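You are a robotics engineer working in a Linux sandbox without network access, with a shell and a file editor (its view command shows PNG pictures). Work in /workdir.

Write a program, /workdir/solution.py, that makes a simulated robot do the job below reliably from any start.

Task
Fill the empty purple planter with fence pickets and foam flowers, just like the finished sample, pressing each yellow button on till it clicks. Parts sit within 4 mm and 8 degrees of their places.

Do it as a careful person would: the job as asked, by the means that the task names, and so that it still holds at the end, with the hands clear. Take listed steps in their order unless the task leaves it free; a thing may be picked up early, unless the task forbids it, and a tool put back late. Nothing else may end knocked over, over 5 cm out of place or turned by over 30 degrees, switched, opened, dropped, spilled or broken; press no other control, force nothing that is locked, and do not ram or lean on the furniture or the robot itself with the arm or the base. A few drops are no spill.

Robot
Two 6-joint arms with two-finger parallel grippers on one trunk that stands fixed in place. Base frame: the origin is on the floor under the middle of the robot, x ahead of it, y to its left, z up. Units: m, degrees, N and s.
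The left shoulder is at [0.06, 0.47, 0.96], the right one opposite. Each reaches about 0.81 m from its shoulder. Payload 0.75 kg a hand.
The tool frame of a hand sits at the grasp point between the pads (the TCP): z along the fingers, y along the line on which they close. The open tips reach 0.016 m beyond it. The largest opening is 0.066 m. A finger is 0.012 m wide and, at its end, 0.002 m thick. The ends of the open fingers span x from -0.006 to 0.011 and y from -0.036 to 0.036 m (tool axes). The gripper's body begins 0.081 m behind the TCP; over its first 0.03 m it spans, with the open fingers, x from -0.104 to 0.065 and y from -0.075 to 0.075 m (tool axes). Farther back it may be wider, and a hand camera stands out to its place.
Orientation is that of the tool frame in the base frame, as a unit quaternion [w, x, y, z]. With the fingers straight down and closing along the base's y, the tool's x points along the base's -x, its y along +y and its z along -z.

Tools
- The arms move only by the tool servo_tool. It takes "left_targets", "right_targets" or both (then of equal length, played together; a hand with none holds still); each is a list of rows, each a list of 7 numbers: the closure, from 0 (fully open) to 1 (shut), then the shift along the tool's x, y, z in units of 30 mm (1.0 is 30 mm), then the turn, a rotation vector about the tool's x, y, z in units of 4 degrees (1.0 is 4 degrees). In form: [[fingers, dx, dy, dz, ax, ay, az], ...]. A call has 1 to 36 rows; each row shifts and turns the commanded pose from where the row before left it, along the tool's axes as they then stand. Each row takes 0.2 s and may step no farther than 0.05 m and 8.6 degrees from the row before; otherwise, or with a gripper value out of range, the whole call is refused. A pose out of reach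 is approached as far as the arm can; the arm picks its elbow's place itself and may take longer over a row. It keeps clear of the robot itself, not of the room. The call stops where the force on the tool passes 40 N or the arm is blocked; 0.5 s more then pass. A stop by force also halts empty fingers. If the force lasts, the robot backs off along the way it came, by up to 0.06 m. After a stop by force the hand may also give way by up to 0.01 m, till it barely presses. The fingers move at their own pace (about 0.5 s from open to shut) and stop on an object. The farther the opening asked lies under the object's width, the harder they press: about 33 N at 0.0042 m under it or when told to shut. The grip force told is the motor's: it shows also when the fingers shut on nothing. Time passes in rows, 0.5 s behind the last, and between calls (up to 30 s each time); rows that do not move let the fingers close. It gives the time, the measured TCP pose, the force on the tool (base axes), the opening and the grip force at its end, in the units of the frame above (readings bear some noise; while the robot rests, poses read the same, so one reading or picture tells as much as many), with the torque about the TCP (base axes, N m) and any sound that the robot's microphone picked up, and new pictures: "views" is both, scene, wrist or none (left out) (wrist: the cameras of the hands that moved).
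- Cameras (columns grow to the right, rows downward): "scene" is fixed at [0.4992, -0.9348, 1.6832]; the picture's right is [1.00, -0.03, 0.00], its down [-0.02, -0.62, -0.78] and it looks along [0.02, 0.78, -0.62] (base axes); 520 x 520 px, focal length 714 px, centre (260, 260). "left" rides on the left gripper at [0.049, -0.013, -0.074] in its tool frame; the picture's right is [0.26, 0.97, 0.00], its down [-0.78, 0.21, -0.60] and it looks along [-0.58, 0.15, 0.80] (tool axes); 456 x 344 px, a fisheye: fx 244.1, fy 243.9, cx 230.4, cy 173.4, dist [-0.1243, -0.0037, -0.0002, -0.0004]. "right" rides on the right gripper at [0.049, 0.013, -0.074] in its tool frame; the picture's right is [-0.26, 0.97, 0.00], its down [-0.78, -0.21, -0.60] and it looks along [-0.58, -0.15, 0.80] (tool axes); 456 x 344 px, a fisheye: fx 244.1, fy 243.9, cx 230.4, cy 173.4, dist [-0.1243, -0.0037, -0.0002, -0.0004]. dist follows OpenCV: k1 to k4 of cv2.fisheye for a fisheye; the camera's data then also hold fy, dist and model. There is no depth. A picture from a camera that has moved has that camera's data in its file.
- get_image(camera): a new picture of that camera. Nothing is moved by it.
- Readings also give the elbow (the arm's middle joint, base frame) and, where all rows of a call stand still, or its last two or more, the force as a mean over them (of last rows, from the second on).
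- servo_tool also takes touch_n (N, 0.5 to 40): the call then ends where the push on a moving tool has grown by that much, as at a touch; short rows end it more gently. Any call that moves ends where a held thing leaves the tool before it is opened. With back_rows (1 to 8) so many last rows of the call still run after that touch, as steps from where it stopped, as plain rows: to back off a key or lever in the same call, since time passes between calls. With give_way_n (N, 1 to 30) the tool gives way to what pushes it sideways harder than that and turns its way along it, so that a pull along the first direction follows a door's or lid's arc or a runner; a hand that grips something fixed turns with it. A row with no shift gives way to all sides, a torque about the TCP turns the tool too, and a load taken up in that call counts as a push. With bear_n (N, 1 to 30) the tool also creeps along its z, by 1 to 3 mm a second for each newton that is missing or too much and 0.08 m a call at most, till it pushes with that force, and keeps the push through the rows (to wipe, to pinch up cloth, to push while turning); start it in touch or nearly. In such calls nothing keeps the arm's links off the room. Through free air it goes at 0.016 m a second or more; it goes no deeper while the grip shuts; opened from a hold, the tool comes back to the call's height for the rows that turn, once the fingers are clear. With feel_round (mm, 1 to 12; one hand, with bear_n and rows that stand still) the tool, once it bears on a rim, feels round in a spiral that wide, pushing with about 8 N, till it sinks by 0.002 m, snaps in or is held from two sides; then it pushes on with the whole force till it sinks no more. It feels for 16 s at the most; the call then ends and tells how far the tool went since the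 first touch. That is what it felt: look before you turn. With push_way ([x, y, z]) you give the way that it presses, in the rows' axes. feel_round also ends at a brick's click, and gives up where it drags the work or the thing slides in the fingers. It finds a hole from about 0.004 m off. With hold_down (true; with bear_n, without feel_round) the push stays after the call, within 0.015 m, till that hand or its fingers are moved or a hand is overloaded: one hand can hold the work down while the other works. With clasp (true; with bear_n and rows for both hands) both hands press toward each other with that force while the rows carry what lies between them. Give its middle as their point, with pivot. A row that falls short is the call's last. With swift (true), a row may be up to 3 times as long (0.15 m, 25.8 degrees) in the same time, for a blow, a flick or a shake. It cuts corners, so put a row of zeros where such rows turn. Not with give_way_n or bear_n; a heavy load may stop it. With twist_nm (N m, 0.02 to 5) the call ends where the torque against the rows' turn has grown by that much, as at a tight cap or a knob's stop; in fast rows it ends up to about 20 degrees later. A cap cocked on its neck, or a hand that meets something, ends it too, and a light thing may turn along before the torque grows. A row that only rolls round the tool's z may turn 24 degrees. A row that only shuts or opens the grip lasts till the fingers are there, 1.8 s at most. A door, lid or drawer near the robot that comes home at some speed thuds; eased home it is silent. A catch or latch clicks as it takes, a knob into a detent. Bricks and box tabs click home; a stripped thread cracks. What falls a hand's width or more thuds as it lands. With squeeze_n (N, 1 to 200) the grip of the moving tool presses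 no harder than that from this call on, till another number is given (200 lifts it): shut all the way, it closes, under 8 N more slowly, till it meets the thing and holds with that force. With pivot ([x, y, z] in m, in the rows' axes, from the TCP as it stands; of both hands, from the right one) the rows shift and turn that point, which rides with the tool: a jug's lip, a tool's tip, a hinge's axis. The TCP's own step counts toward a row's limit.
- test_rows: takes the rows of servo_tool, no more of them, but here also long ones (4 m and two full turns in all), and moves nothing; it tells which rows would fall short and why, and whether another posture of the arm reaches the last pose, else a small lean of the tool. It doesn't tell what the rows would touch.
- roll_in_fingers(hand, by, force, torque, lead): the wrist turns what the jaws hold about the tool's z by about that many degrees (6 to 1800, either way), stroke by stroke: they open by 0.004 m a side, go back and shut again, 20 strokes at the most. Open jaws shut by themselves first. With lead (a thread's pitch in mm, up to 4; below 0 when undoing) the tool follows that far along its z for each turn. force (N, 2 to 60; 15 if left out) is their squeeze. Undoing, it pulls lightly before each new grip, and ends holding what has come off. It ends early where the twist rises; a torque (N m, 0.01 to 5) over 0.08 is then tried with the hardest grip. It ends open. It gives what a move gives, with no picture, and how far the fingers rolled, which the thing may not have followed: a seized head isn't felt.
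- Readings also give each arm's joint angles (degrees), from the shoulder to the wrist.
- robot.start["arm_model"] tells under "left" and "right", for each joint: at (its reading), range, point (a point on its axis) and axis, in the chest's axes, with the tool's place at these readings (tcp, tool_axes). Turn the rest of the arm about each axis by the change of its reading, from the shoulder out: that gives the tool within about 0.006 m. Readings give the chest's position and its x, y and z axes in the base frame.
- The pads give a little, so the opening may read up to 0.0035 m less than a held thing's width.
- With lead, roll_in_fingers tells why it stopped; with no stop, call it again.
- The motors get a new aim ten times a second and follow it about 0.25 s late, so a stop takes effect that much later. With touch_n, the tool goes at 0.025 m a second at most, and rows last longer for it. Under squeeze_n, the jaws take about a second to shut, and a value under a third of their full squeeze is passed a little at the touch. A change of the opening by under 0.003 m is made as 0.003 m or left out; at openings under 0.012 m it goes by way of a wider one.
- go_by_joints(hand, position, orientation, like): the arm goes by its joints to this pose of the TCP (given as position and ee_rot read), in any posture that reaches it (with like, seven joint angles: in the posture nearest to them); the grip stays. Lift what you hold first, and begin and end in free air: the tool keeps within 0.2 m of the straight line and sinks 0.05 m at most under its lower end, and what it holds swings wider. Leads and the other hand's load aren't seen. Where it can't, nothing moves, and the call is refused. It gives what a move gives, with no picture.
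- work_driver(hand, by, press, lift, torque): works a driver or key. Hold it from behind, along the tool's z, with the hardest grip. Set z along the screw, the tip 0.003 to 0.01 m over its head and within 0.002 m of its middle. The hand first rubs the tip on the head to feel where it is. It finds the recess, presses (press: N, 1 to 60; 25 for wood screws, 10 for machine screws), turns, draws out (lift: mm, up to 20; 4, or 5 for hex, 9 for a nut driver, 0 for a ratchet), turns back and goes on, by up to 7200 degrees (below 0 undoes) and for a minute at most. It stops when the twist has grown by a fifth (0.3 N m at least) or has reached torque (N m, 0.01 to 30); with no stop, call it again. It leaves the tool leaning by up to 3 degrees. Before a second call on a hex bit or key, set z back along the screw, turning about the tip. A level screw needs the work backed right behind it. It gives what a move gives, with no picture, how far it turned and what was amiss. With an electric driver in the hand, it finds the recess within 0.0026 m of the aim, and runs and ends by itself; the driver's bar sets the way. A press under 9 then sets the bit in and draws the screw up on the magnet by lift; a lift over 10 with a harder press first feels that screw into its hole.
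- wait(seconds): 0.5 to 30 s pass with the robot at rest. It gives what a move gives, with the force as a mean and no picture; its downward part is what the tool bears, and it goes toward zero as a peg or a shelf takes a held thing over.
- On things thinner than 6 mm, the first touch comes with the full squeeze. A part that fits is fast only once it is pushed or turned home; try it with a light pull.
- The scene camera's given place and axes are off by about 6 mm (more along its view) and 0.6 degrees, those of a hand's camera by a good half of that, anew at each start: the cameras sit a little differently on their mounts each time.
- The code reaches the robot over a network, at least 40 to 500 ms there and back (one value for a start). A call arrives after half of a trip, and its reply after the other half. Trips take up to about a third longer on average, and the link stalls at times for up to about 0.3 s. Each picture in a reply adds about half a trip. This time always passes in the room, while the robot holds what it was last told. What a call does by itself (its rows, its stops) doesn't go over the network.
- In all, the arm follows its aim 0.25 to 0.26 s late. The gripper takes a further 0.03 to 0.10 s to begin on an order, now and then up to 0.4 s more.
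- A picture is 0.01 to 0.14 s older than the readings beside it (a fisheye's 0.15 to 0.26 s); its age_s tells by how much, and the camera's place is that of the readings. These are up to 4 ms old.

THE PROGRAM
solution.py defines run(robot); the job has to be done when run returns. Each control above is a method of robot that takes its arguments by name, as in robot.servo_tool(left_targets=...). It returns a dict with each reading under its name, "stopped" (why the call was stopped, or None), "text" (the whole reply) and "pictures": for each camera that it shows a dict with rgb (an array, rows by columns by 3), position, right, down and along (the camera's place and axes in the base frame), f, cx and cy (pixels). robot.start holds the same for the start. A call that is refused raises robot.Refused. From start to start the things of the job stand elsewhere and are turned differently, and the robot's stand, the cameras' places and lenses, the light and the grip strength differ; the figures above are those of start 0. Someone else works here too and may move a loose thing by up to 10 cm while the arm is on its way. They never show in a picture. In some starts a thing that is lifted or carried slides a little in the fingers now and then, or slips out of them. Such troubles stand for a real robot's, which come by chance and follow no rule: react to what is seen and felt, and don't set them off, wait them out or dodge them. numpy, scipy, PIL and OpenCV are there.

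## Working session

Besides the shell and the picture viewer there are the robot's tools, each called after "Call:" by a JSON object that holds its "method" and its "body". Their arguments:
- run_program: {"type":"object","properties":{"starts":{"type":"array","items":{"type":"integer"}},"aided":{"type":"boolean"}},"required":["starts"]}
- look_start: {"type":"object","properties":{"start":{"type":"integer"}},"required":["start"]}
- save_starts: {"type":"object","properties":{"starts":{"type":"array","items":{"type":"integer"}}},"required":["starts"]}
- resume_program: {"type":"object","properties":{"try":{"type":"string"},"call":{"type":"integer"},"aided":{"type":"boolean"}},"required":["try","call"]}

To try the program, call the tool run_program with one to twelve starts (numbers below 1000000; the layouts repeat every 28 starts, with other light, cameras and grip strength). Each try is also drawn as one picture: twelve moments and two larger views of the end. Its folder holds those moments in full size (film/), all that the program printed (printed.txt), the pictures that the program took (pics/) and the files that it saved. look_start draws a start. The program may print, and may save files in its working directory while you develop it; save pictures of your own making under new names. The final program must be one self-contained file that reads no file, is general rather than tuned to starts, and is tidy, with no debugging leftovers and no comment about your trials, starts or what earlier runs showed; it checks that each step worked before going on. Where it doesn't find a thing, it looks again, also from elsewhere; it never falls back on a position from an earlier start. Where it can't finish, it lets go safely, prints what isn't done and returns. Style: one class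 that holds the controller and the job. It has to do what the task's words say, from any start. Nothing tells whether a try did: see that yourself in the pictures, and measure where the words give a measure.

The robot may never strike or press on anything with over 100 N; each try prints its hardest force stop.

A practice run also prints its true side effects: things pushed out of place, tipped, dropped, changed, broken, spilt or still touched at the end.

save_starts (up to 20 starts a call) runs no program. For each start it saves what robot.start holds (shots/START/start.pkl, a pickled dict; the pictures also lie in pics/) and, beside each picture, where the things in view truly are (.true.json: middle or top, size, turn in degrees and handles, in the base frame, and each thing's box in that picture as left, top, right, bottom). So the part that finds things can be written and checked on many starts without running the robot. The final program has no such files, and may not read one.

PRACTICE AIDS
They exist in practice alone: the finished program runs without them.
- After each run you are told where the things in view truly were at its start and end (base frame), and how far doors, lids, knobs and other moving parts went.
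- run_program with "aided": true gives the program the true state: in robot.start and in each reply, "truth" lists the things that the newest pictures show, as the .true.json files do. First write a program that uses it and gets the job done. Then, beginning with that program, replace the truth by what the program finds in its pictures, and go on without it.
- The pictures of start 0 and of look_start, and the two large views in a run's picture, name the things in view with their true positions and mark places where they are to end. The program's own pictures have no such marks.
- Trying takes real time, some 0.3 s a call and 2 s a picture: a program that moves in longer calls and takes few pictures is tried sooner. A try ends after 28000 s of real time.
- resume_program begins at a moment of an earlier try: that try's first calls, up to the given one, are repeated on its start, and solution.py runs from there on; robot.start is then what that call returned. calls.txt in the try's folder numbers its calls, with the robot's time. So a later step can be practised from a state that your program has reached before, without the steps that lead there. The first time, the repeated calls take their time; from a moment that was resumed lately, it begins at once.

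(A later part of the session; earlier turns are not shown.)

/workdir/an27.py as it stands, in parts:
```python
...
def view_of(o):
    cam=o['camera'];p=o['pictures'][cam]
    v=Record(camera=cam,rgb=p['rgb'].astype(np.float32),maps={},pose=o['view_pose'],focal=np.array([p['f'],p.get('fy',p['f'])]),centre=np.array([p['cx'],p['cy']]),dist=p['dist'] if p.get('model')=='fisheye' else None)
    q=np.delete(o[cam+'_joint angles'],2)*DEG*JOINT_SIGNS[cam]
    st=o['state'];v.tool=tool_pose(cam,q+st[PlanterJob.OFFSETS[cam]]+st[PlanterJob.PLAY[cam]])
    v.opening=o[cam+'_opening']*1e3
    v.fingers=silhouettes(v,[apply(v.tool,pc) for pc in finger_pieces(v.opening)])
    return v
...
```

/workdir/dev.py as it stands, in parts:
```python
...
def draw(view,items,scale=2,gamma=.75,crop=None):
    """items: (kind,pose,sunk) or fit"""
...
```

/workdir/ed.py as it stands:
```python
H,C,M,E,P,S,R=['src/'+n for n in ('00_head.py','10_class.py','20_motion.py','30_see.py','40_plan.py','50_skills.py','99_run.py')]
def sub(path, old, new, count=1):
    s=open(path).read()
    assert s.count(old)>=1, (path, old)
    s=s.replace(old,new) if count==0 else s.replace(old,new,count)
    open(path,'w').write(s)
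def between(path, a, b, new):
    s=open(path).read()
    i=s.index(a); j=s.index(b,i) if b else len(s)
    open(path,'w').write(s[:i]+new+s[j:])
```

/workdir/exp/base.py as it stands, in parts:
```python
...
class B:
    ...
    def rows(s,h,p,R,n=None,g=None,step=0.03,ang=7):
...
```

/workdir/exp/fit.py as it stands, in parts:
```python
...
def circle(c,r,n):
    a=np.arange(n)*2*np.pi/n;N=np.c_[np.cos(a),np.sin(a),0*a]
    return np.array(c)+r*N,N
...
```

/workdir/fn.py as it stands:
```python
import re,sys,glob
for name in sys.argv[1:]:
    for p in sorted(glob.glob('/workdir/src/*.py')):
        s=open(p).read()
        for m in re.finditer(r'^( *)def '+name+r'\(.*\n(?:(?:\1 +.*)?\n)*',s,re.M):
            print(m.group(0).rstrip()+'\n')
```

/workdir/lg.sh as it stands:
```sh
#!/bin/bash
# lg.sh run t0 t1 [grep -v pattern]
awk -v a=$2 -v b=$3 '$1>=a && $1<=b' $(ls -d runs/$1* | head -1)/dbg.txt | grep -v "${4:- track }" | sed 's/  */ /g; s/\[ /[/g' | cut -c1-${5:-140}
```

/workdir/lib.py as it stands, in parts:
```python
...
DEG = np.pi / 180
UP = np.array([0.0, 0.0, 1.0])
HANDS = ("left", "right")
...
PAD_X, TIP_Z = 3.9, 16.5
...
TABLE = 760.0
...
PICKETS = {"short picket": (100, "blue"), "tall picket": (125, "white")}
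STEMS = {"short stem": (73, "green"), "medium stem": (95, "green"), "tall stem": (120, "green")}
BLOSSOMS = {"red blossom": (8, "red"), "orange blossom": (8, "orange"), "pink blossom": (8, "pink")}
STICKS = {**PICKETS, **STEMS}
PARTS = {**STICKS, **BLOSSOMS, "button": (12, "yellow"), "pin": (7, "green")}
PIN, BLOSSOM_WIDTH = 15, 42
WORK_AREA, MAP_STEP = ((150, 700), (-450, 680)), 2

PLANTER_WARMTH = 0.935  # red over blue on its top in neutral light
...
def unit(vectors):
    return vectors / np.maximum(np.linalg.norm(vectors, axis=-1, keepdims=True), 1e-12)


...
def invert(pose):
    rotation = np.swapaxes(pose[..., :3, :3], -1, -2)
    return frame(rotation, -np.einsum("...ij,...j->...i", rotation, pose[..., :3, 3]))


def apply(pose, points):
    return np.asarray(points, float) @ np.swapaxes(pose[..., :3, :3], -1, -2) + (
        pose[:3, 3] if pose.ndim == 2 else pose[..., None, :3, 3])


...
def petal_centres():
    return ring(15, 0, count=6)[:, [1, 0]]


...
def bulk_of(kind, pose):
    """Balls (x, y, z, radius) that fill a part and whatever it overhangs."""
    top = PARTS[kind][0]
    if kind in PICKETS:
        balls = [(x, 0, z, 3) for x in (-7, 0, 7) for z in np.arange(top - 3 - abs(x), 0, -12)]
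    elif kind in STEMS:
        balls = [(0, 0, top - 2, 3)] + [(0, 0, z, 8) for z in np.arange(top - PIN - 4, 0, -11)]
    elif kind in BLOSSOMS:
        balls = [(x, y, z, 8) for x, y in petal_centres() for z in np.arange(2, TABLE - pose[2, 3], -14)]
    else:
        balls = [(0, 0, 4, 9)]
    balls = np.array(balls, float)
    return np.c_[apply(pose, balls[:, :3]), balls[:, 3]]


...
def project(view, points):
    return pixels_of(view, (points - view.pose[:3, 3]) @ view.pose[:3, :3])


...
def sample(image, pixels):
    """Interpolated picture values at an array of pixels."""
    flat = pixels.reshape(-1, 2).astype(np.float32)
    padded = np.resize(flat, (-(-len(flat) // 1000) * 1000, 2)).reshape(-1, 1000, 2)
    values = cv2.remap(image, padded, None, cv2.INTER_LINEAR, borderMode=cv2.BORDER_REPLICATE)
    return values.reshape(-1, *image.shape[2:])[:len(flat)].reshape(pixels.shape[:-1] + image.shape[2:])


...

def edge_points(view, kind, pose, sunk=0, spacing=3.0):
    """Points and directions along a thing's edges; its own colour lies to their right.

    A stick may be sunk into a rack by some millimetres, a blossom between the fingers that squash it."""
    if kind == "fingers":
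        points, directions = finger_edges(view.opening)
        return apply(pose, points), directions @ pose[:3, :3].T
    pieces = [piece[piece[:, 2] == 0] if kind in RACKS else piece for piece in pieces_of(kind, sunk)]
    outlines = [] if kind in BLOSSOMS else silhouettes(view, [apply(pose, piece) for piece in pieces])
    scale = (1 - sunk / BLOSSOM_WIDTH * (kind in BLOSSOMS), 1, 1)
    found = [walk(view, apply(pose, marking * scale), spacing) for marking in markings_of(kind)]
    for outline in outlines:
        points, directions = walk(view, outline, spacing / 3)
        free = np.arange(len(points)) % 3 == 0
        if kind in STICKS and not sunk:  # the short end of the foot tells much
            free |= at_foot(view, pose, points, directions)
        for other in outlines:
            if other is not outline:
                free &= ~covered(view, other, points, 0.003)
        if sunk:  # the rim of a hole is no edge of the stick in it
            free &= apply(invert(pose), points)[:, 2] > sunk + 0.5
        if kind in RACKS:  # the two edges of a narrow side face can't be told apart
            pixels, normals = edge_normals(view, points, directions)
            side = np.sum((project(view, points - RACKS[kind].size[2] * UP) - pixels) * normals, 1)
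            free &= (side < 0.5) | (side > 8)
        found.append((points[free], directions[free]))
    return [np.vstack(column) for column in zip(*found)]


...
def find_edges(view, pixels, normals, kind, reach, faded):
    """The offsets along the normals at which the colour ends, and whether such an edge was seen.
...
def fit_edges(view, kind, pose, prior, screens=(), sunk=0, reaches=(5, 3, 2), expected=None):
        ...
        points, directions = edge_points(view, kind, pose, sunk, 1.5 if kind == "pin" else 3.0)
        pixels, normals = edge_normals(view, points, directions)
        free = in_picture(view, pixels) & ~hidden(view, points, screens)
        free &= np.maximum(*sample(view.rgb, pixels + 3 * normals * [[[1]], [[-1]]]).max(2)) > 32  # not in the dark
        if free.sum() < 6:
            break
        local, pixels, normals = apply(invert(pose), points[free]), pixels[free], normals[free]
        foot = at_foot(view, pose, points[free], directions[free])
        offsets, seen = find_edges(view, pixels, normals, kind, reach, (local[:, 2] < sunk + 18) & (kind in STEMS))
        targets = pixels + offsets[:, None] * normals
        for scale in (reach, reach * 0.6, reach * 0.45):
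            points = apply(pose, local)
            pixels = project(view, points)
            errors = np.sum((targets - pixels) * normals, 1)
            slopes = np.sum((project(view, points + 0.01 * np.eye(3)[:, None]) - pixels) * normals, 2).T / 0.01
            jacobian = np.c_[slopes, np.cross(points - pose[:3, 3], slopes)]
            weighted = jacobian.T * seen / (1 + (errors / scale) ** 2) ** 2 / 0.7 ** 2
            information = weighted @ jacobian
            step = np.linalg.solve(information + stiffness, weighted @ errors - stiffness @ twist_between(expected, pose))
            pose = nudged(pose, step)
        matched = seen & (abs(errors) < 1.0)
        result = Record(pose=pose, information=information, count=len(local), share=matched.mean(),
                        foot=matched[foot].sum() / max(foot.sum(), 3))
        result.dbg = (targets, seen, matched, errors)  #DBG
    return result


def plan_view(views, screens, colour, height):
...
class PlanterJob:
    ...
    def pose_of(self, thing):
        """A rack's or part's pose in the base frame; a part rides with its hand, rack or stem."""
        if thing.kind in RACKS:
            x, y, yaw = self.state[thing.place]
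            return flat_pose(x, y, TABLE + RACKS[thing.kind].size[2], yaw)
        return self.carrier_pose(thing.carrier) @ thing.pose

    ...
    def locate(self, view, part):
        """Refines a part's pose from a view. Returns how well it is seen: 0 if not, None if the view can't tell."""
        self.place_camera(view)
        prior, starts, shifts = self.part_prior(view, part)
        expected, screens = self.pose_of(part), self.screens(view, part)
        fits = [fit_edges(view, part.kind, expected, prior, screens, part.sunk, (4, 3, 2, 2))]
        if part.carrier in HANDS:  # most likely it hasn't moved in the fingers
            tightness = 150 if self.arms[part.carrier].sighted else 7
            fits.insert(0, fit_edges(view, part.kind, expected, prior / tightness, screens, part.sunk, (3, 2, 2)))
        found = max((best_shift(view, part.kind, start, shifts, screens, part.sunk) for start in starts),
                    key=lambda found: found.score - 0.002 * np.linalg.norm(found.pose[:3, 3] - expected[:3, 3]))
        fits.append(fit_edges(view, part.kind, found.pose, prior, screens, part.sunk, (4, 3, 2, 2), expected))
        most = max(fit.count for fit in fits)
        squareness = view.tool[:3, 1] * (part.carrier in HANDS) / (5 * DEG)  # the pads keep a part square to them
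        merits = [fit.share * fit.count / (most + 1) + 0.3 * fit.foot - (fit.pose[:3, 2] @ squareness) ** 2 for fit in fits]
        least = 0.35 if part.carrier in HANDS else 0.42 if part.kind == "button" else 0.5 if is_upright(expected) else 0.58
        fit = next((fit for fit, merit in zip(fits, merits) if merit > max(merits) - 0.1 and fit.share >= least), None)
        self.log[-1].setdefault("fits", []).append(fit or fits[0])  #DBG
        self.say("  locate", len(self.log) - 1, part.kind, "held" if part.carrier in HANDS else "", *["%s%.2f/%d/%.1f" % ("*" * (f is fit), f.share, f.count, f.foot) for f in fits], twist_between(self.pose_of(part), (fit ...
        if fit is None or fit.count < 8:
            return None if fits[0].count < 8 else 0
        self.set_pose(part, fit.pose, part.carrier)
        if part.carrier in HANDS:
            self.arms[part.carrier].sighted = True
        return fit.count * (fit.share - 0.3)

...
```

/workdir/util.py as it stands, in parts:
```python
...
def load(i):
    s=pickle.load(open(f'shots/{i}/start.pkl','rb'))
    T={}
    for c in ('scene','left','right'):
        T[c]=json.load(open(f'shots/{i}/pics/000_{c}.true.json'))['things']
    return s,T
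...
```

```bash
cd /workdir && cat dev.py | head -20; python3 fn.py screens hidden balance make_view; cat > b1.py <<'E'
"""replays in-hand tracking of sticks on logged runs; compares with truth"""
from dev import *
from an27 import view_of
from multiprocessing import Pool
class J(PlanterJob):
    def __init__(s): s.log=[{}];s.arms={h:Record() for h in HANDS};s.out=[]
    def say(s,*w): s.out.append(w)
    def place_camera(s,v): pass
    def tool(s,h): return s.v.tool
    def screens(s,v,*a,**k): return v.fingers
def holds(run):
    lines=open(run+'/dbg.txt').read().split('\n');cur=[];plan=''
    for n,l in enumerate(lines):
        w=l.split()
        if len(w)<3: continue
        if w[1]=='PLAN': nplan=w[2].split('=')[0]
        if w[1]=='opening':
            if cur: yield plan,cur
            cur=[];plan=nplan
        if w[1]=='locate' and 'held' in w and ('picket' in w or 'stem' in w) and 'still' not in lines[n+1]:
            cur.append((int(w[2]),w[3]+' '+w[4]))
    if cur: yield plan,cur
def one(run):
    L=pickle.load(open(run+'/log.pkl','rb'));res=[]
    for plan,ev in holds(run):
        j=J();part=None;rows=[]
        for k,kind in ev[:CAP]:
            o=L[k];v=view_of(o);hand=v.camera;j.v=v
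            if part is None:
                pose=min([p for kd,p,s in o['parts'] if kd==kind],key=lambda p:np.linalg.norm(apply(p,60*UP)-v.tool[:3,3]))
                part=Record(kind=kind,carrier=hand,pose=invert(v.tool)@pose,sunk=0)
                j.arms[hand]=Record(held=part,sighted=False,grasp=Record(pad=np.array([PAD_X,0,12. if plan.split('>')[0].endswith('/4') and 'stem' in kind else 9.])))
            r=j.locate(v,part);pose=j.pose_of(part);c=apply(pose,PARTS[kind][0]/2*UP)
            tr=[t for t in o['truth'] if kind.split()[1] in t['name']]
            if not tr: continue
            t=min(tr,key=lambda t:np.linalg.norm(np.array(t['centre'])*1e3-c))
            f=j.log[-1]['fits'][-1]
            rows.append((k,np.linalg.norm(np.array(t['centre'])*1e3-c),np.arccos(min(pose[2,2],1))/DEG-t.get('tilt',0),f.share,f.foot,r or 0,*part.pose[:3,3]))
        if rows: res.append((run[5:],plan,ev[0][1],np.array(rows)))
    return res
CAP=14
if __name__=='__main__':
    runs=[r for r in sorted(sum([glob.glob('runs/%s*'%a) for a in sys.argv[1:]],[])) if os.path.exists(r+'/log.pkl')]
    with Pool(2) as p: res=sum(p.map(one,runs,1),[])
    pickle.dump(res,open('b1.pkl','wb'))
    for name in ('short picket','tall picket','stem'):
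        for w in ('/4','/20','/8'):
            sel=[r for r in res if name in r[2] and r[1].split('>')[0].endswith(w)]
            if not sel: continue
            a=np.vstack([r[3] for r in sel]);jump=np.concatenate([np.linalg.norm(np.diff(r[3][:,6:],axis=0),axis=1) for r in sel])
            print(name,w,'holds',len(sel),'n',len(a),'share %.2f foot %.2f nofoot %.2f unseen %d | tilt rms %.1f >3: %d | jumps>1: %d >3: %d'%(a[:,3].mean(),a[:,4].mean(),(a[:,4]<0.3).mean(),(a[:,5]==0).sum(),np.sqrt((a[:,2]**2).mean()),(abs(a[:,2])>3).sum(),(jump>1).sum(),(jump>3).sum()))
    for run,plan,kind,a in res:
        if (abs(a[:,2])>3).any() or a[:,1].max()>6: print(run,plan,' '.join('%d:%.0f/%+.0f/%.1f/%.1f'%tuple(r[:5]) for r in a[:7]))
E
time python3 b1.py 027 028
```

```text
import glob,pickle,json,sys,os,time
import numpy as np,cv2,util
np.set_printoptions(precision=2,suppress=True,linewidth=200)
def source(extra=()):
    return ''.join(open(f).read() for f in sorted(glob.glob('/workdir/src/[0-9]*.py'))+list(extra))
open('/workdir/lib.py','w').write(source())
from lib import *
PlanterJob.say=lambda self,*w:print(*[np.round(x,2) if isinstance(x,(np.ndarray,float)) else x for x in w])
def draw(view,items,scale=2,gamma=.75,crop=None):
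    """items: (kind,pose,sunk) or fit"""
    im=cv2.resize((255*(view.rgb[...,::-1]/255.)**gamma).astype(np.uint8),None,fx=scale,fy=scale,interpolation=cv2.INTER_CUBIC)
    def dot(p,c):
        x,y=np.round((p+.5)*scale-.5).astype(int)
        if 0<=x<im.shape[1] and 0<=y<im.shape[0]: cv2.circle(im,(int(x),int(y)),1 if scale>2 else 0,c,-1) if scale!=2 else cv2.rectangle(im,(int(x),int(y)),(int(x)+1,int(y)+1),c,-1)
    for it in items:
        if isinstance(it,tuple):
            for p in project(view,edge_points(view,*it)[0]): dot(p,(0,255,255))
        elif hasattr(it,'dbg'):
            t,seen,m,e=it.dbg
            for p,s,k in zip(t,seen,m): dot(p,(0,255,0) if k else (0,0,255) if s else (255,0,255))
    def screens(self, view, *left_out, racks=False):
        """The outlines of the things that may hide something else in a view."""
        things = [part for part in self.parts if part.pose is not None] + racks * list(self.racks.values())
        pieces = []
        for thing in things:
            if not any(thing is other for other in left_out):
                pose = self.pose_of(thing)
                pieces += [apply(pose, piece) for piece in pieces_of(thing.kind, getattr(thing, "sunk", 0))]
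        pieces = [piece for piece in pieces if in_picture(view, project(view, piece), -30).any()]
        return silhouettes(view, pieces) + view.fingers

def hidden(view, points, screens):
    """Which points lie behind one of the screens, which are the outlines of other things."""
    found = np.zeros(len(points), bool)
    distances = np.linalg.norm(points - view.pose[:3, 3], axis=1)
    for outline in screens:
        behind = distances > np.linalg.norm(outline - view.pose[:3, 3], axis=1).min()
        behind &= points[:, 2] < outline[:, 2].max() - 0.5
        if behind.any():
            found |= behind & covered(view, outline, points, 2 / view.focal[0])
    return found

    def balance(self, view):
        """Takes the colour cast out of a camera's pictures, judging by the planter's top."""
        pixels = project(view, apply(self.pose_of(self.racks["planter"]), grid(80, 28, 0, step=4)))
        colours = sample(view.rgb, pixels)
        colours = colours[in_picture(view, pixels) & (likeness(colours, "lavender") > 0.5) & (colours.max(1) < 250)]
        if len(colours) > 60:
            change = np.median(colours[:, 0] / colours[:, 2] / PLANTER_WARMTH) ** np.float32([-0.4, 0, 0.4])
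            view.gains = self.gains[view.camera] = view.gains * change
            view.rgb, view.maps = view.rgb * change, {}

    def make_view(self, camera, picture):
        view = Record(camera=camera, rgb=picture["rgb"] * self.gains[camera], maps={}, tracked={},
                      gains=self.gains[camera], given=self.given_pose(picture),
                      focal=np.array([picture["f"], picture.get("fy", picture["f"])]),
                      centre=np.array([picture["cx"], picture["cy"]]),
                      dist=picture["dist"] if picture.get("model") == "fisheye" else None)
        if camera in HANDS:
            view.joints, view.opening = self.arms[camera].joints, self.arms[camera].opening
        self.place_camera(view)
        return view

short picket /4 holds 9 n 48 share 0.66 foot 0.48 nofoot 0.44 unseen 5 | tilt rms 4.4 >3: 18 | jumps>1: 16 >3: 4
short picket /20 holds 29 n 143 share 0.80 foot 0.81 nofoot 0.03 unseen 2 | tilt rms 1.3 >3: 5 | jumps>1: 44 >3: 13
tall picket /4 holds 14 n 85 share 0.72 foot 0.73 nofoot 0.15 unseen 0 | tilt rms 4.1 >3: 10 | jumps>1: 23 >3: 10
tall picket /20 holds 24 n 119 share 0.79 foot 0.80 nofoot 0.11 unseen 4 | tilt rms 1.3 >3: 1 | jumps>1: 32 >3: 5
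stem /4 holds 19 n 82 share 0.82 foot 0.92 nofoot 0.04 unseen 0 | tilt rms 1.2 >3: 0 | jumps>1: 16 >3: 1
stem /8 holds 16 n 73 share 0.79 foot 0.96 nofoot 0.00 unseen 0 | tilt rms 1.0 >3: 0 | jumps>1: 12 >3: 0
027_start14 tpi+22:L42/20 51:6/-1/0.4/0.0 53:4/+0/0.8/0.8 55:5/-1/0.8/1.0 57:4/-0/0.8/1.0
027_start14 tpi-22:L56/20 343:4/+3/0.8/1.0 345:3/-3/0.9/0.9 349:3/-1/0.9/0.9 351:3/-2/0.9/0.9 368:3/-3/0.9/0.9
027_start15 sst+55:R18/4 41:11/+0/0.8/1.0 43:11/+1/0.9/1.0 45:10/-1/0.9/0.7 47:9/-0/0.9/1.0
027_start15 tpi-22:R48/20 82:11/-0/0.4/0.0 84:7/+1/0.8/0.6 86:7/-2/0.8/0.9 88:7/-2/0.8/0.9
027_start15 spi+67:R25/20 122:10/+1/0.9/0.9 124:9/+1/0.9/0.9 126:8/-0/0.8/0.9 128:9/-1/0.9/0.9
027_start15 tpi+22:R0/20>h-67 161:10/-0/1.0/1.0 163:9/-0/1.0/1.0 165:9/-0/1.0/1.0 167:9/+0/0.9/1.0
027_start15 tpi+22:R36/20 203:11/+1/0.5/0.1 205:9/-0/0.8/0.8 207:8/-1/0.8/1.0 209:9/+1/0.8/1.0
027_start15 spi-67:R0/20>h-67 243:10/+1/1.0/0.9 245:9/+0/0.9/0.9 247:8/-1/0.8/1.0 249:9/-0/0.9/0.9
027_start15 spi-67:R56/20 284:7/+1/0.9/0.9 286:7/-1/0.9/0.9 288:6/-1/0.9/0.9 290:7/-1/0.9/0.9
027_start15 mst-55:R36/4 339:10/+1/0.9/1.0 341:8/+2/0.9/1.0 343:7/-2/0.7/1.0 345:7/-1/0.8/1.0
027_start15 tst+0:R25/4 474:10/+1/0.9/1.0 476:8/+1/0.9/1.0 478:6/-0/0.9/1.0 480:6/-0/0.8/1.0
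027_start6 spi-67:L56/20 304:6/+3/0.8/1.0 306:7/-2/0.9/0.8 308:7/-1/0.9/0.8 310:6/-1/0.9/0.8
027_start6 tpi-22:R42/20>h-67 414:7/+2/0.4/0.1 416:5/+0/0.8/0.9 418:3/+1/0.8/0.9 420:3/+1/0.8/0.9
027_start6 tpi-22:L48/20 461:6/-1/0.6/0.0 463:6/-0/0.5/0.8 465:5/+0/0.3/0.0 467:6/-0/0.3/0.0
027_start6 spi+67:L56/20 562:5/+1/0.9/0.9 564:7/-1/0.8/0.9 568:6/+1/0.8/0.7 570:6/-2/0.7/0.5
027_start8 spi-67:R48/20>p+67 159:2/-2/0.8/0.8 161:3/-1/0.9/0.9 163:4/-0/0.9/0.9 165:3/-1/0.9/0.9 187:4/-4/0.9/0.9
027_start8 spi+67:R42/20 465:3/+1/0.8/0.7 467:3/+1/0.7/0.8 471:6/-2/0.7/0.3 473:6/-2/0.7/0.3
027_start8 tpi+22:R36/4 514:2/+0/0.7/0.8 516:2/+1/0.5/0.0 518:2/-0/0.5/0.0 520:6/+1/0.6/0.3 537:6/-5/0.6/0.2 554:7/-10/0.8/0.2 563:25/+6/0.8/0.6
028_start197 spi+67:R0/20 133:2/+0/0.9/0.9 135:2/-0/0.9/1.0 137:3/-1/0.8/0.7 139:3/-1/0.8/0.6 152:5/-0/0.9/1.0 168:5/+0/0.9/1.0 185:7/+2/0.8/0.8
028_start201 tpi-22:L31/4 45:12/+0/0.9/0.7 47:11/+0/0.9/1.0 49:11/-1/0.9/1.0 51:11/-1/0.9/1.0
028_start201 spi-67:L48/4 94:11/+1/0.9/0.9 96:13/+0/0.9/1.0 98:12/-0/0.9/1.0 100:12/-0/0.8/0.9
028_start201 spi+67:R10/4>h-67 133:12/-0/0.8/0.7 136:13/-1/0.0/0.0 138:11/+8/0.6/0.0 140:11/-7/0.6/0.0 160:10/-7/0.7/0.0 174:10/-7/0.7/0.0 188:11/-8/0.6/0.0
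028_start201 spi+67:R0/4>h-67 864:12/-1/0.1/0.0 866:10/+4/0.4/0.0 868:10/+5/0.1/0.0 870:10/+5/0.1/0.0
028_start201 spi+67:R36/20 908:12/-1/0.6/0.8 910:9/+1/0.9/0.9 912:12/+0/0.8/0.9 914:13/+1/0.8/0.7
028_start201 tpi+22:R10/20>h-67 960:11/-0/0.3/0.0 962:11/+1/0.8/0.9 964:11/-1/0.8/0.9 966:11/-0/0.8/1.0
028_start201 tpi+22:R48/20 1002:11/+2/0.5/0.0 1004:13/-3/0.7/0.9 1008:15/-1/0.7/0.9 1010:14/-2/0.8/0.9
028_start201 sst+55:R25/4 1056:10/+1/0.7/0.7 1058:11/-0/0.9/1.0 1060:12/-1/0.8/1.0 1062:12/-0/0.8/0.7 1084:13/+0/0.9/1.0 1107:12/+0/0.8/1.0 1131:13/+0/0.8/1.0
028_start201 mst-55:R48/8 1165:10/+1/0.8/1.0 1167:9/-1/0.6/1.0 1169:11/-2/0.5/1.0 1171:11/-1/0.6/1.0 1186:11/+2/0.5/1.0
028_start201 tst+0:R42/8 1339:10/-0/0.7/1.0 1341:9/+0/0.7/1.0 1343:10/-1/0.6/1.0 1345:10/-1/0.5/1.0 1357:11/-2/0.6/1.0 1373:10/-1/0.5/1.0 1390:11/-1/0.6/1.0
028_start203 mst-55:R48/8 42:4/+1/0.9/0.9 44:7/-0/0.7/0.4 46:8/-1/0.9/1.0 48:8/-1/0.9/1.0
028_start203 spi-67:R48/20>p+67 89:5/+1/0.8/0.8 91:6/+0/0.9/1.0 93:6/-0/0.8/0.9 95:5/+1/0.9/0.9 111:5/+0/0.9/0.9
028_start203 spi-67:L25/20 153:6/+1/0.8/0.9 155:5/-0/0.8/0.9 157:6/-1/0.8/1.0 159:7/-1/0.8/0.9
028_start203 tpi-22:R31/4>p+67 282:5/-0/0.5/0.8 284:6/-0/1.0/1.0 286:6/+0/0.7/1.0 288:6/-0/0.8/1.0 305:7/+0/0.8/1.0 324:6/-0/0.8/1.0 338:6/-0/0.8/1.0
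028_start203 tpi-22:R42/20>p+67 1646:5/-1/0.8/1.0 1648:5/+1/0.9/1.0 1650:5/+1/0.9/0.9 1652:5/-0/0.8/1.0 1675:6/-0/0.8/0.9 1698:6/-1/0.8/0.9 1711:6/+0/0.9/1.0
028_start203 tpi-22:L36/4 4541:4/+1/1.0/1.0 4543:7/-0/1.0/1.0 4545:6/-1/0.9/1.0 4547:6/-1/0.9/1.0 4560:6/-2/0.9/1.0
028_start203 spi+67:R42/20 4790:4/+1/0.9/0.9 4792:3/-1/0.9/0.9 4796:3/-1/0.8/0.5 4798:4/-1/0.8/0.6 4815:3/+4/0.8/0.6 4842:3/-1/0.8/0.6 4856:2/+8/0.6/0.6
028_start203 spi+67:R36/20 5578:4/+0/0.7/0.9 5580:4/+1/0.9/0.9 5582:5/+0/0.7/0.8 5584:3/+0/0.8/0.5 5596:3/+3/0.7/0.5 5613:3/+2/0.7/0.6 5631:3/-1/0.7/0.5
028_start205 spi+67:L36/4 141:2/+1/0.4/0.0 143:3/+2/0.7/1.0 145:4/-4/0.6/1.0 147:4/-4/0.6/1.0 166:4/-4/0.6/1.0
028_start205 tpi+22:R0/20>h-67 205:5/+1/1.0/1.0 207:5/-0/1.0/0.9 209:6/+0/0.9/0.9 211:6/+0/1.0/1.0
028_start205 spi-67:R31/4 290:6/+1/0.7/0.9 293:7/+2/0.7/0.6 297:5/-0/0.9/0.4 299:5/-1/0.5/0.3 322:6/-1/0.5/0.3
028_start8 tpi+22:R36/4 482:3/+1/0.7/1.0 484:2/+1/0.7/0.0 486:3/-0/0.5/0.3 488:3/+3/0.5/0.3 507:3/-2/0.4/0.3 522:3/-2/0.4/0.5 544:4/-1/0.4/0.7
real	1m47.547s
user	3m13.658s
sys	0m8.323s
```

```bash
cd /workdir && cat > b2.py <<'E'
from dev import *
from an27 import view_of
ims=[]
for run,ks in (('028_start201',(136,138,864,866)),('028_start8',(482,484,486,507)),('028_start205',(141,145,297,299)),('028_start203',(4792,4798,4815,4856))):
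    L=pickle.load(open('runs/'+run+'/log.pkl','rb'))
    for k in ks:
        o=L[k];v=view_of(o);f=o['fits'][-1]
        px=project(v,f.pose[:3,3][None])[0].astype(int)
        x0=int(np.clip(px[0]-30,0,390));y0=int(np.clip(px[1]-25,0,250))
        a=draw(v,[],4,crop=(x0,y0,x0+44,y0+90)) if 0 else None
        im=(255*(v.rgb[y0:y0+90,x0:x0+60,::-1]/255.)**.8).astype(np.uint8)
        im=cv2.resize(im,None,fx=3,fy=3,interpolation=cv2.INTER_CUBIC)
        q=(project(v,f.pose[:3,3][None])[0]+.5-(x0,y0))*3
        cv2.circle(im,(int(q[0]),int(q[1])),2,(0,255,255),-1)
        cv2.putText(im,str(k),(2,12),0,.45,(0,255,255));ims.append(im)
cv2.imwrite('v/a.png',np.vstack([np.hstack(ims[:8]),np.hstack(ims[8:])]))
E
python3 b2.py
```

```text
(no output)
```

View /workdir/v/a.png

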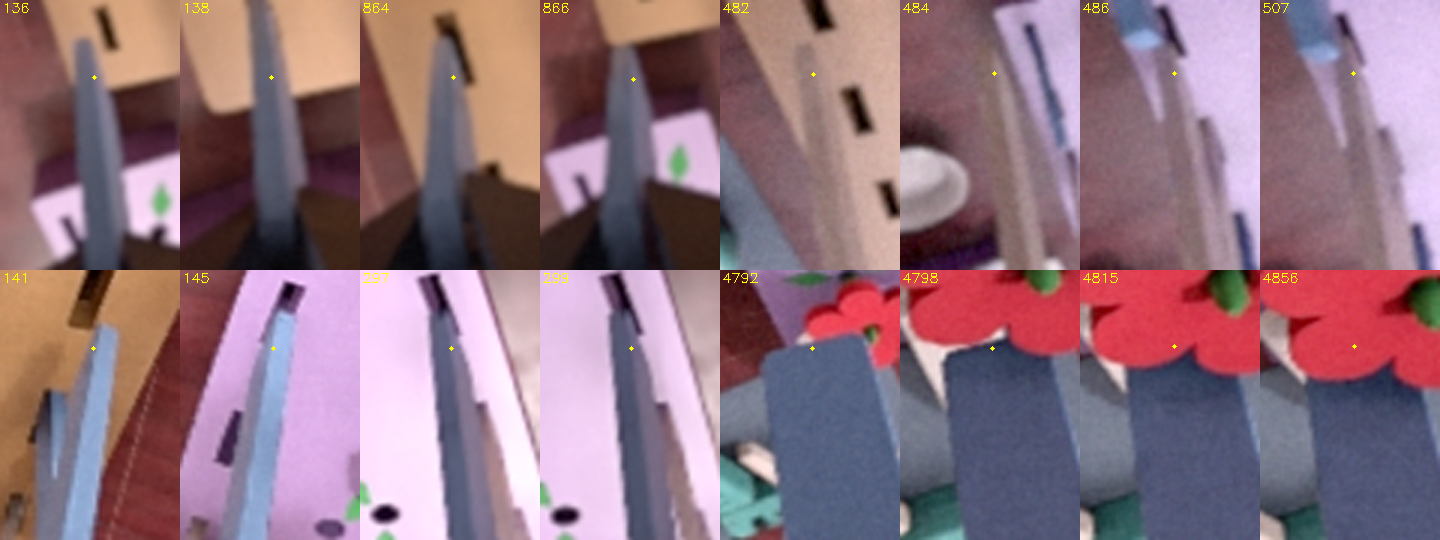

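```bash
cd /workdir && ls -d runs/02[1-8]_start* | wc -l; for r in runs/02[1-8]_start*; do awk -v r=${r#runs/} '/PLAN/{p=$3} /left the tool|thud/{print r, $1, p, substr($0,index($0,">>"),110)}' $r/dbg.txt 2>/dev/null; done | head -20; ./lg.sh 028_start203 305 335 "track" 150 | tail -22
```

```text
23
021_start21 936 bbu+55:L10/17=10 >> stopped in row 3 (left hand): the held thing left the tool; the commanded pose is now the measured one
021_start8 1836 bbu+55:R18/17=11 >> heard: thud
027_start14 1313 bbu+0:L36/17=14 >> heard: thud stopped in row 1 (left hand): the held thing left the tool; the commanded pose is now the measu
027_start14 1348 bbu+0:L25/17=13 >> heard: thud
028_start14 1319 bbu+0:L36/17=14 >> stopped in row 1 (left hand): the held thing left the tool; the commanded pose is now the measured one
305 probe [-0.99 -3.02 -3.13] off 2.29 step 2.0 force 0.0 [12.9 21.2 -0.7]
305 probe [-0.09 -1.48 -7.69] off 0.96 step 2.0 force 0.0 [7.9 15.2 1.1]
305 locate 227 tall picket held 0.60/137/0.0 *0.79/129/0.0 0.78/129/0.0 [12.7 -3.05 -0.85 -1.98 -7.67 0.19]
305 still -0.3 7.92
305 contact True [0.05 -1.61 -7.09] -0.4 1.56
307 probe [0.54 0.08 -8.09] off 2.48 step 3.0 force 1.4 [6.3 11.5 1.7]
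308 probe [0.59 -1.89 -14.35] off 2.96 step 4.8 force 0.0 [9.3 15.2 1.2]
308 probe [1.17 -2.15 -18.68] off 4.43 step 3.0 force 0.0 [8.9 13. 2.1]
309 probe [0.57 1. -15.94] off 5.46 step 3.0 force 4.1 [-12.3 -25.5 2. ]
310 probe [0.48 0.54 -16.3 ] off 5.15 step 4.8 force 7.4 [10.5 14. 1.3]
311 probe [-0.87 -3.08 -23.58] off 3.82 step 4.8 force 0.0 [12. 20.3 -0.2]
316 locate 237 tall picket 0.12/48/0.0 0.18/38/0.0 [0.21 -0. 0.18 -0.23 -0.98 0.23]
320 locate 239 tall picket 0.05/42/0.0 0.09/43/0.0 [-0.41 -0.39 0.07 -1.53 1.43 0.45]
324 locate 241 tall picket 0.09/35/0.0 0.11/36/0.0 [0.1 0.03 0.01 0.36 0.2 0.2 ]
328 locate 243 tall picket 0.09/34/0.0 0.06/34/0.0 [0.11 -0.46 -0.02 -2.06 -0.4 -0.22]
328 LOST tall picket
328 SETBACK the tall picket is not where it should be
```

```bash
cd /workdir && ./lg.sh 028_start203 268 305 "track|spin" 150 | tail -32; python3 show.py 028_start203 270 330 i=205,207,209,213,227,237 c=3 s=1 o=1; python3 - <<'E'
import pickle,numpy as np
log=pickle.load(open('runs/028_start203/log.pkl','rb'))
for i in range(200,240):
    for t in log[i].get('truth',[]):
        if 'tall fence' in t['name'] and t['centre'][1]>-0.05 and t['centre'][1]<0.35: print(i,round(log[i]['t']),t['centre'],t['yaw'],t.get('tilt'),t.get('foot_top_z'))
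E
```

```text
285 track 202 right planter True 0.99 79 1.11 [-1.39 -0.18 -0.1 -0.03 -0.12 0.2 ]
285 track 202 right holder True 1.0 49 1.55 [0.6 0.56 -0.39 -0.04 -0.1 0.24]
285 locate 202 tall picket held *0.86/167/0.8 0.88/167/0.9 0.89/167/0.9 [0.98 -0.11 -0. -0.07 -0.68 -0.01]
285 spin 0 2.02
285 spin 0 2.02
288 track 204 right holder True 1.0 81 0.99 [-0.38 0.72 -0.19 0.18 -0.31 0.22]
288 locate 204 tall picket held 0.86/167/0.9 0.87/169/0.9 *0.91/172/1.0 [-4.19 0.96 0.03 0.81 2.9 2.44]
290 track 206 right holder True 0.99 80 1.17 [0.41 0.27 0.29 0.02 -0.52 0.19]
290 locate 206 tall picket held 0.70/172/0.0 *0.67/174/0.7 0.67/175/0.8 [-5.5 1.04 0.47 0.79 3.25 4.6 ]
293 track 210 right planter True 0.99 80 0.98 [0.78 -0.33 -0.32 0.17 0.42 0.09]
293 track 210 right holder True 0.99 79 0.9 [-0.3 0.36 -0.18 0.07 -0.18 0.1 ]
293 attempt 0 0.88 0.0 [-0. 0. 0.]
294 probe [0.52 0.37 2.92] off 0.31 step 2.0 force 0.0 [7.3 12.3 1.4]
295 probe [0.09 0.39 2.34] off 0.24 step 0.0 force 0.0 [7.7 10.3 1.4]
296 probe [-0.26 0.28 -0.05] off 0.38 step 2.0 force 0.0 [7.2 14. 2.4]
296 probe [0.14 0.44 -0.25] off 0.51 step 2.0 force 1.3 [8.1 15.4 5.4]
297 probe [0.19 0.21 -0.44] off 0.38 step 2.0 force 2.6 [12.9 23.2 3.7]
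298 probe [0.19 0.19 -0.46] off 0.37 step 2.0 force 4.0 [12.8 22.6 3.9]
298 track 217 right planter True 0.99 87 0.94 [-1.09 0.25 0.47 0.22 -0.29 0.25]
298 track 217 right holder True 0.99 80 0.31 [-0.05 0.02 -0.09 0.06 -0.2 0.12]
298 contact False [0.6 -0.03 -0.4 ] -0.59 -0.05
301 track 220 right holder True 0.99 81 0.59 [0.02 0.68 0.19 0.07 -0.29 0.11]
301 locate 220 tall picket held 0.55/176/0.0 0.44/181/0.2 *0.66/182/1.0 [-6.41 1.81 0.56 1.17 3.37 0.94]
304 track 224 right holder True 0.98 80 0.72 [0.01 0.05 -0.24 0.05 -0.25 0.21]
304 attempt 1 0.77 -0.43 [0. -0. 0.]
305 probe [-0.99 -3.02 -3.13] off 2.29 step 2.0 force 0.0 [12.9 21.2 -0.7]
305 probe [-0.09 -1.48 -7.69] off 0.96 step 2.0 force 0.0 [7.9 15.2 1.1]
305 track 227 right planter True 1.0 72 1.18 [-0.04 -0.08 -0.68 0.22 -0.05 0.13]
305 track 227 right holder True 0.99 84 0.75 [0.04 0.26 -0.18 0.12 -0.28 0.09]
305 locate 227 tall picket held 0.60/137/0.0 *0.79/129/0.0 0.78/129/0.0 [12.7 -3.05 -0.85 -1.98 -7.67 0.19]
305 still -0.3 7.92
305 contact True [0.05 -1.61 -7.09] -0.4 1.56
2
201 285 [0.374, 0.03, 0.983] -97.0 3 [0.92, 1.046]
202 285 [0.374, 0.03, 0.983] -97.0 3 [0.92, 1.046]
203 288 [0.493, 0.011, 0.882] -97.0 1 [0.82, 0.945]
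204 288 [0.493, 0.011, 0.882] -97.0 1 [0.82, 0.945]
205 290 [0.493, 0.014, 0.881] -99.0 3 [0.818, 0.944]
206 290 [0.493, 0.014, 0.881] -99.0 3 [0.818, 0.944]
207 291 [0.501, 0.014, 0.864] -100.0 3 [0.801, 0.927]
208 292 [0.498, 0.014, 0.864] -100.0 3 [0.801, 0.926]
209 293 [0.5, 0.013, 0.864] -100.0 3 [0.801, 0.927]
210 293 [0.5, 0.013, 0.864] -100.0 3 [0.801, 0.927]
211 294 [0.5, 0.013, 0.862] -99.0 3 [0.799, 0.924]
212 295 [0.499, 0.013, 0.861] -100.0 3 [0.798, 0.924]
213 296 [0.499, 0.013, 0.859] -99.0 3 [0.796, 0.921]
214 296 [0.499, 0.013, 0.858] -99.0 4 [0.796, 0.921]
215 297 [0.499, 0.013, 0.858] -99.0 4 [0.796, 0.921]
216 298 [0.498, 0.013, 0.858] -99.0 4 [0.796, 0.921]
217 298 [0.498, 0.013, 0.858] -99.0 4 [0.796, 0.921]
218 299 [0.498, 0.012, 0.861] -99.0 4 [0.799, 0.924]
219 301 [0.495, 0.013, 0.88] -104.0 7 [0.818, 0.942]
220 301 [0.495, 0.013, 0.88] -104.0 7 [0.818, 0.942]
221 302 [0.504, 0.011, 0.865] -104.0 7 [0.802, 0.927]
222 303 [0.502, 0.014, 0.864] -104.0 7 [0.802, 0.927]
223 304 [0.502, 0.013, 0.864] -104.0 7 [0.802, 0.927]
224 304 [0.502, 0.013, 0.864] -104.0 7 [0.802, 0.927]
225 305 [0.501, 0.009, 0.855] -104.0 7 [0.792, 0.917]
226 305 [0.502, 0.01, 0.85] -104.0 7 [0.788, 0.913]
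227 305 [0.502, 0.01, 0.85] -104.0 7 [0.787, 0.912]
228 307 [0.502, 0.011, 0.849] -104.0 7 [0.787, 0.912]
229 308 [0.502, 0.009, 0.843] -104.0 7 [0.781, 0.906]
230 308 [0.502, 0.008, 0.839] -104.0 7 [0.776, 0.901]
231 309 [0.502, 0.011, 0.842] -104.0 7 [0.779, 0.904]
232 310 [0.502, 0.011, 0.841] -104.0 8 [0.779, 0.903]
233 311 [0.501, 0.008, 0.834] -104.0 9 [0.772, 0.896]
234 312 [0.501, 0.008, 0.834] -104.0 9 [0.771, 0.896]
235 313 [0.495, 0.007, 0.81] -97.0 38 [0.759, 0.861]
236 316 [0.495, 0.007, 0.81] -97.0 38 [0.759, 0.861]
237 316 [0.495, 0.007, 0.81] -97.0 38 [0.759, 0.861]
238 320 [0.495, 0.007, 0.81] -97.0 38 [0.759, 0.861]
239 320 [0.495, 0.007, 0.81] -97.0 38 [0.759, 0.861]
```

View /workdir/v/a.png

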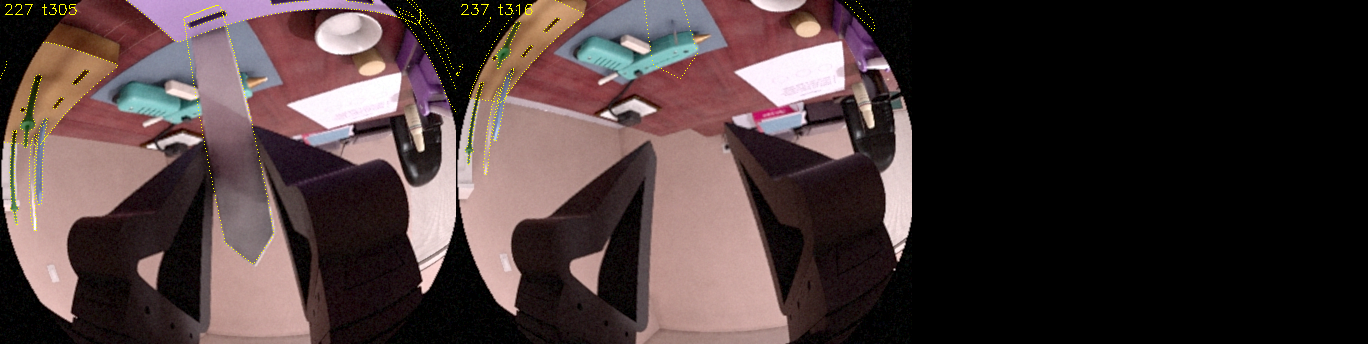

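```bash
cd /workdir && cat > b2.py <<'E'
from dev import *
from an27 import view_of
ims=[]
run=sys.argv[1];L=pickle.load(open('runs/'+run+'/log.pkl','rb'))
for k in map(int,sys.argv[2].split(',')):
    o=L[k];v=view_of(o);f=o['fits'][-1]
    px=project(v,f.pose[:3,3][None])[0].astype(int)
    x0=int(np.clip(px[0]-40,0,376));y0=int(np.clip(px[1]-25,0,250))
    im=(255*(v.rgb[y0:y0+60,x0:x0+80,::-1]/255.)**.8).astype(np.uint8)
    im=cv2.resize(im,None,fx=4,fy=4,interpolation=cv2.INTER_CUBIC)
    t,seen,m,e=f.dbg
    for p,s,kk in zip(t,seen,m):
        q=(p+.5-(x0,y0))*4
        cv2.circle(im,(int(q[0]),int(q[1])),1,(0,255,0) if kk else (0,0,255) if s else (255,0,255),-1)
    cv2.putText(im,str(k),(2,12),0,.45,(0,255,255));ims.append(im)
while len(ims)%4: ims.append(0*ims[0])
cv2.imwrite('v/a.png',np.vstack([np.hstack(ims[i:i+4]) for i in range(0,len(ims),4)]))
E
grep "locate.*held" runs/028_start203/dbg.txt | awk '$1>275 && $1<286'; python3 b2.py 028_start203 202,204,206,220
```

```text
280   locate 200 tall picket held *0.82/168/1.0 0.83/167/1.0 0.84/165/1.0 [-2.22 -1.18 -0.12 -0.88  1.22  0.18]
285   locate 202 tall picket held *0.86/167/0.8 0.88/167/0.9 0.89/167/0.9 [ 0.98 -0.11 -0.   -0.07 -0.68 -0.01]
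```

View /workdir/v/a.png

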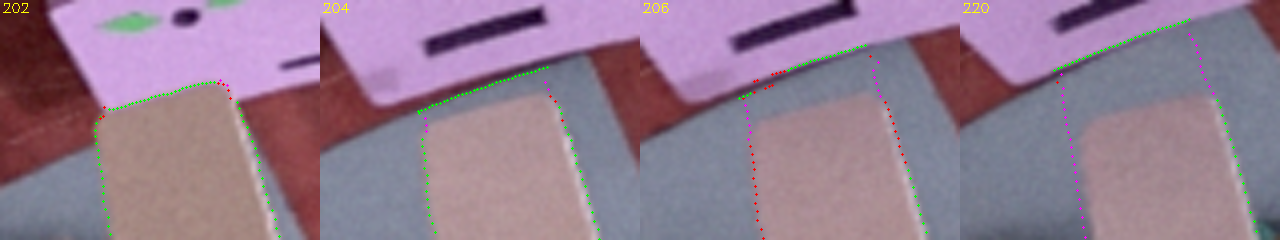

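```bash
cd /workdir && cp -r src src_028 && python3 - <<'E'
from ed import *
sub(H,'''def edge_points(view, kind''','''def is_plain(view, pose):
    """Whether a picket's colour runs down to its foot without a step, at which it would truly end."""
    foot, higher = project(view, apply(pose, np.outer((0, 45), UP)))
    line = foot + np.outer(np.arange(3, np.clip(np.linalg.norm(higher - foot), 8, 26)), unit(higher - foot))
    colours = gaussian_filter1d(sum(sample(view.rgb, line + (side, 0)) for side in (-1, 0, 1)) / 3, 1, axis=0)
    steps = colours[4:] - colours[:-4]
    return np.linalg.norm(steps - 0.6 * steps.mean(1, keepdims=True), axis=1).max() < PLAIN


def edge_points(view, kind''')
sub(H,'''        offsets, seen = find_edges(view, pixels, normals, kind, reach, (local[:, 2] < sunk + 18) & (kind in STEMS))
''','''        faded = local[:, 2] < sunk + (18 if kind in STEMS else FADE if kind == "short picket" else -np.inf)
        offsets, seen = find_edges(view, pixels, normals, kind, reach, faded)
''')
sub(H,'''        result.dbg = (targets, seen, matched, errors)  #DBG
''','''        result.dbg = (targets, seen, matched, errors)  #DBG
    if result.foot and kind in PICKETS and not is_plain(view, pose):
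        result.foot = 0.0
''')
sub(H,'PIN, BLOSSOM_WIDTH = 15, 42\n','PIN, BLOSSOM_WIDTH = 15, 42\nPLAIN, FADE = 14, 45\n')
sub(H,'''    elif kind in BLOSSOMS:
        balls = [(x, y, z, 8) for x, y in petal_centres() for z in np.arange(2, TABLE - pose[2, 3], -14)]''','''    elif kind in BLOSSOMS:
        balls = [(x, y, z, 8) for x, y in petal_centres() for z in np.arange(2, min(TABLE - pose[2, 3], 0), -14)]''')
sub(S,'''        self.log[-1].setdefault("fits", []).append(fit or fits[0])  #DBG
''','''        if part.carrier in HANDS and part.kind in STICKS and self.arms[part.carrier].sighted and not part.sunk:
            if fits[0].foot > 0.6 and fits[0].share > 0.7:
                fit = fits[0]
            elif fit and fit is not fits[0] and fit.foot < 0.5 and fit.share < 0.75:  # too little to tell of a slip
                fit = None
        self.log[-1].setdefault("fits", []).append(fit or fits[0])  #DBG
''')
sub(S,'''            self.arms[part.carrier].sighted = True
''','''            self.arms[part.carrier].sighted |= fit.foot > 0.5 or part.kind not in STICKS
''')
E
python3 - <<'E'
import re
s=open('/workdir/b1.py').read()
s=s[:s.index("    for run,plan,kind,a in res:")]+'''    for run,plan,kind,a in res:
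        if (abs(a[:,2])>3).any() or np.linalg.norm(np.diff(a[:,6:],axis=0),axis=1).max(initial=0)>3: print(run,plan,' '.join('%d:%+.0f/%.1f/%.1f'%(r[0],r[2],r[3],r[4])+'!'*int(n>0 and np.linalg.norm(r[6:]-a[n-1,6:])>3) for n,r in enumerate(a[:7])))
'''
s=s.replace("CAP=14","CAP=7")
open('/workdir/b1.py','w').write(s)
E
time python3 b1.py 027 028
```

```text
short picket /4 holds 9 n 41 share 0.80 foot 0.77 nofoot 0.12 unseen 0 | tilt rms 4.5 >3: 4 | jumps>1: 5 >3: 1
short picket /20 holds 29 n 136 share 0.80 foot 0.85 nofoot 0.02 unseen 1 | tilt rms 1.3 >3: 4 | jumps>1: 32 >3: 8
tall picket /4 holds 14 n 70 share 0.72 foot 0.74 nofoot 0.17 unseen 4 | tilt rms 1.5 >3: 1 | jumps>1: 12 >3: 3
tall picket /20 holds 24 n 105 share 0.77 foot 0.78 nofoot 0.12 unseen 4 | tilt rms 1.3 >3: 1 | jumps>1: 29 >3: 4
stem /4 holds 19 n 82 share 0.81 foot 0.92 nofoot 0.04 unseen 0 | tilt rms 1.2 >3: 0 | jumps>1: 10 >3: 1
stem /8 holds 16 n 72 share 0.78 foot 0.94 nofoot 0.00 unseen 1 | tilt rms 1.0 >3: 0 | jumps>1: 9 >3: 0
027_start14 spi-67:L56/20 189:+1/0.9/0.9 191:+0/0.8/0.9 193:+1/0.8/0.9 195:-0/0.8/0.9 213:+1/0.8/0.8 232:-0/0.8/0.8!
027_start14 tpi-22:L56/20 343:+3/0.8/1.0 345:-3/0.9/0.9 349:-1/0.9/0.9 351:-2/0.9/0.9 368:-3/0.9/0.9
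027_start6 tpi-22:R42/20>h-67 414:+2/0.4/0.1 416:-1/0.8/0.9! 418:+0/0.8/0.9 420:+1/0.8/0.9
027_start6 spi+67:L56/20 562:+1/0.8/1.0 564:-1/0.8/0.9 568:+1/0.8/0.9! 570:-2/0.9/0.8
027_start8 spi-67:R48/20>p+67 159:-2/0.8/0.9 161:-1/0.9/0.9 163:-0/0.9/0.9 165:-1/0.9/0.9 187:-4/0.8/0.9
027_start8 tpi+22:R36/4 514:+0/0.7/0.8 516:+1/0.5/0.0 518:-0/0.5/0.0 520:+0/0.5/0.0 537:-0/0.6/0.2 554:-1/0.6/0.0 563:+9/0.8/0.8!
028_start14 spi-67:L64/20 206:-0/0.8/0.9 208:+0/0.9/0.9 212:+1/0.8/0.9! 214:-0/0.8/0.9 235:+0/0.7/0.7 254:-1/0.7/0.6 269:-1/0.7/0.7
028_start197 tpi+22:R10/20 220:+1/0.9/0.9 222:-0/0.9/1.0 224:+1/0.9/0.8! 226:+1/0.8/0.8
028_start203 tpi-22:R42/20>p+67 200:-1/0.8/1.0 202:-0/0.8/0.9 204:+2/0.9/1.0! 206:+0/0.9/0.9! 220:+0/0.8/0.6
028_start203 spi+67:R42/20 4790:+1/0.9/0.9 4792:+0/0.8/0.9 4796:+1/0.7/0.5 4798:-1/0.8/0.6 4815:+4/0.8/0.5! 4842:-1/0.8/0.6! 4856:+8/0.6/0.6!
028_start203 spi+67:R36/20 5578:+0/0.7/0.9 5580:+1/0.8/0.9 5582:+0/0.7/0.7 5584:+0/0.7/0.5 5596:+3/0.7/0.5! 5613:+2/0.7/0.6! 5631:-1/0.7/0.5
028_start205 sst+55:L25/4 92:-1/0.8/0.1 94:-3/0.9/1.0! 96:-2/0.8/1.0 98:-3/0.9/1.0 100:-2/0.7/1.0
028_start205 spi+67:L36/4 141:+1/0.5/0.0 143:+15/0.7/0.0! 145:+14/0.5/0.0 147:+14/0.5/0.0 166:+14/0.5/0.0
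028_start8 tpi-22:R31/4>p+67 269:+1/0.4/1.0 271:+1/0.7/0.8 273:-1/0.7/0.7 275:-0/0.7/0.5 295:+0/0.7/0.8 306:-1/0.6/0.5 322:-2/0.7/1.0!
028_start8 tpi+22:R36/4 482:+1/0.7/1.0 484:+1/0.7/0.0 486:-1/0.3/0.2 488:+1/0.5/0.8! 507:-1/0.3/0.3 522:-1/0.3/0.0 544:-1/0.4/0.5
real	1m41.038s
user	2m57.639s
sys	0m7.511s
```

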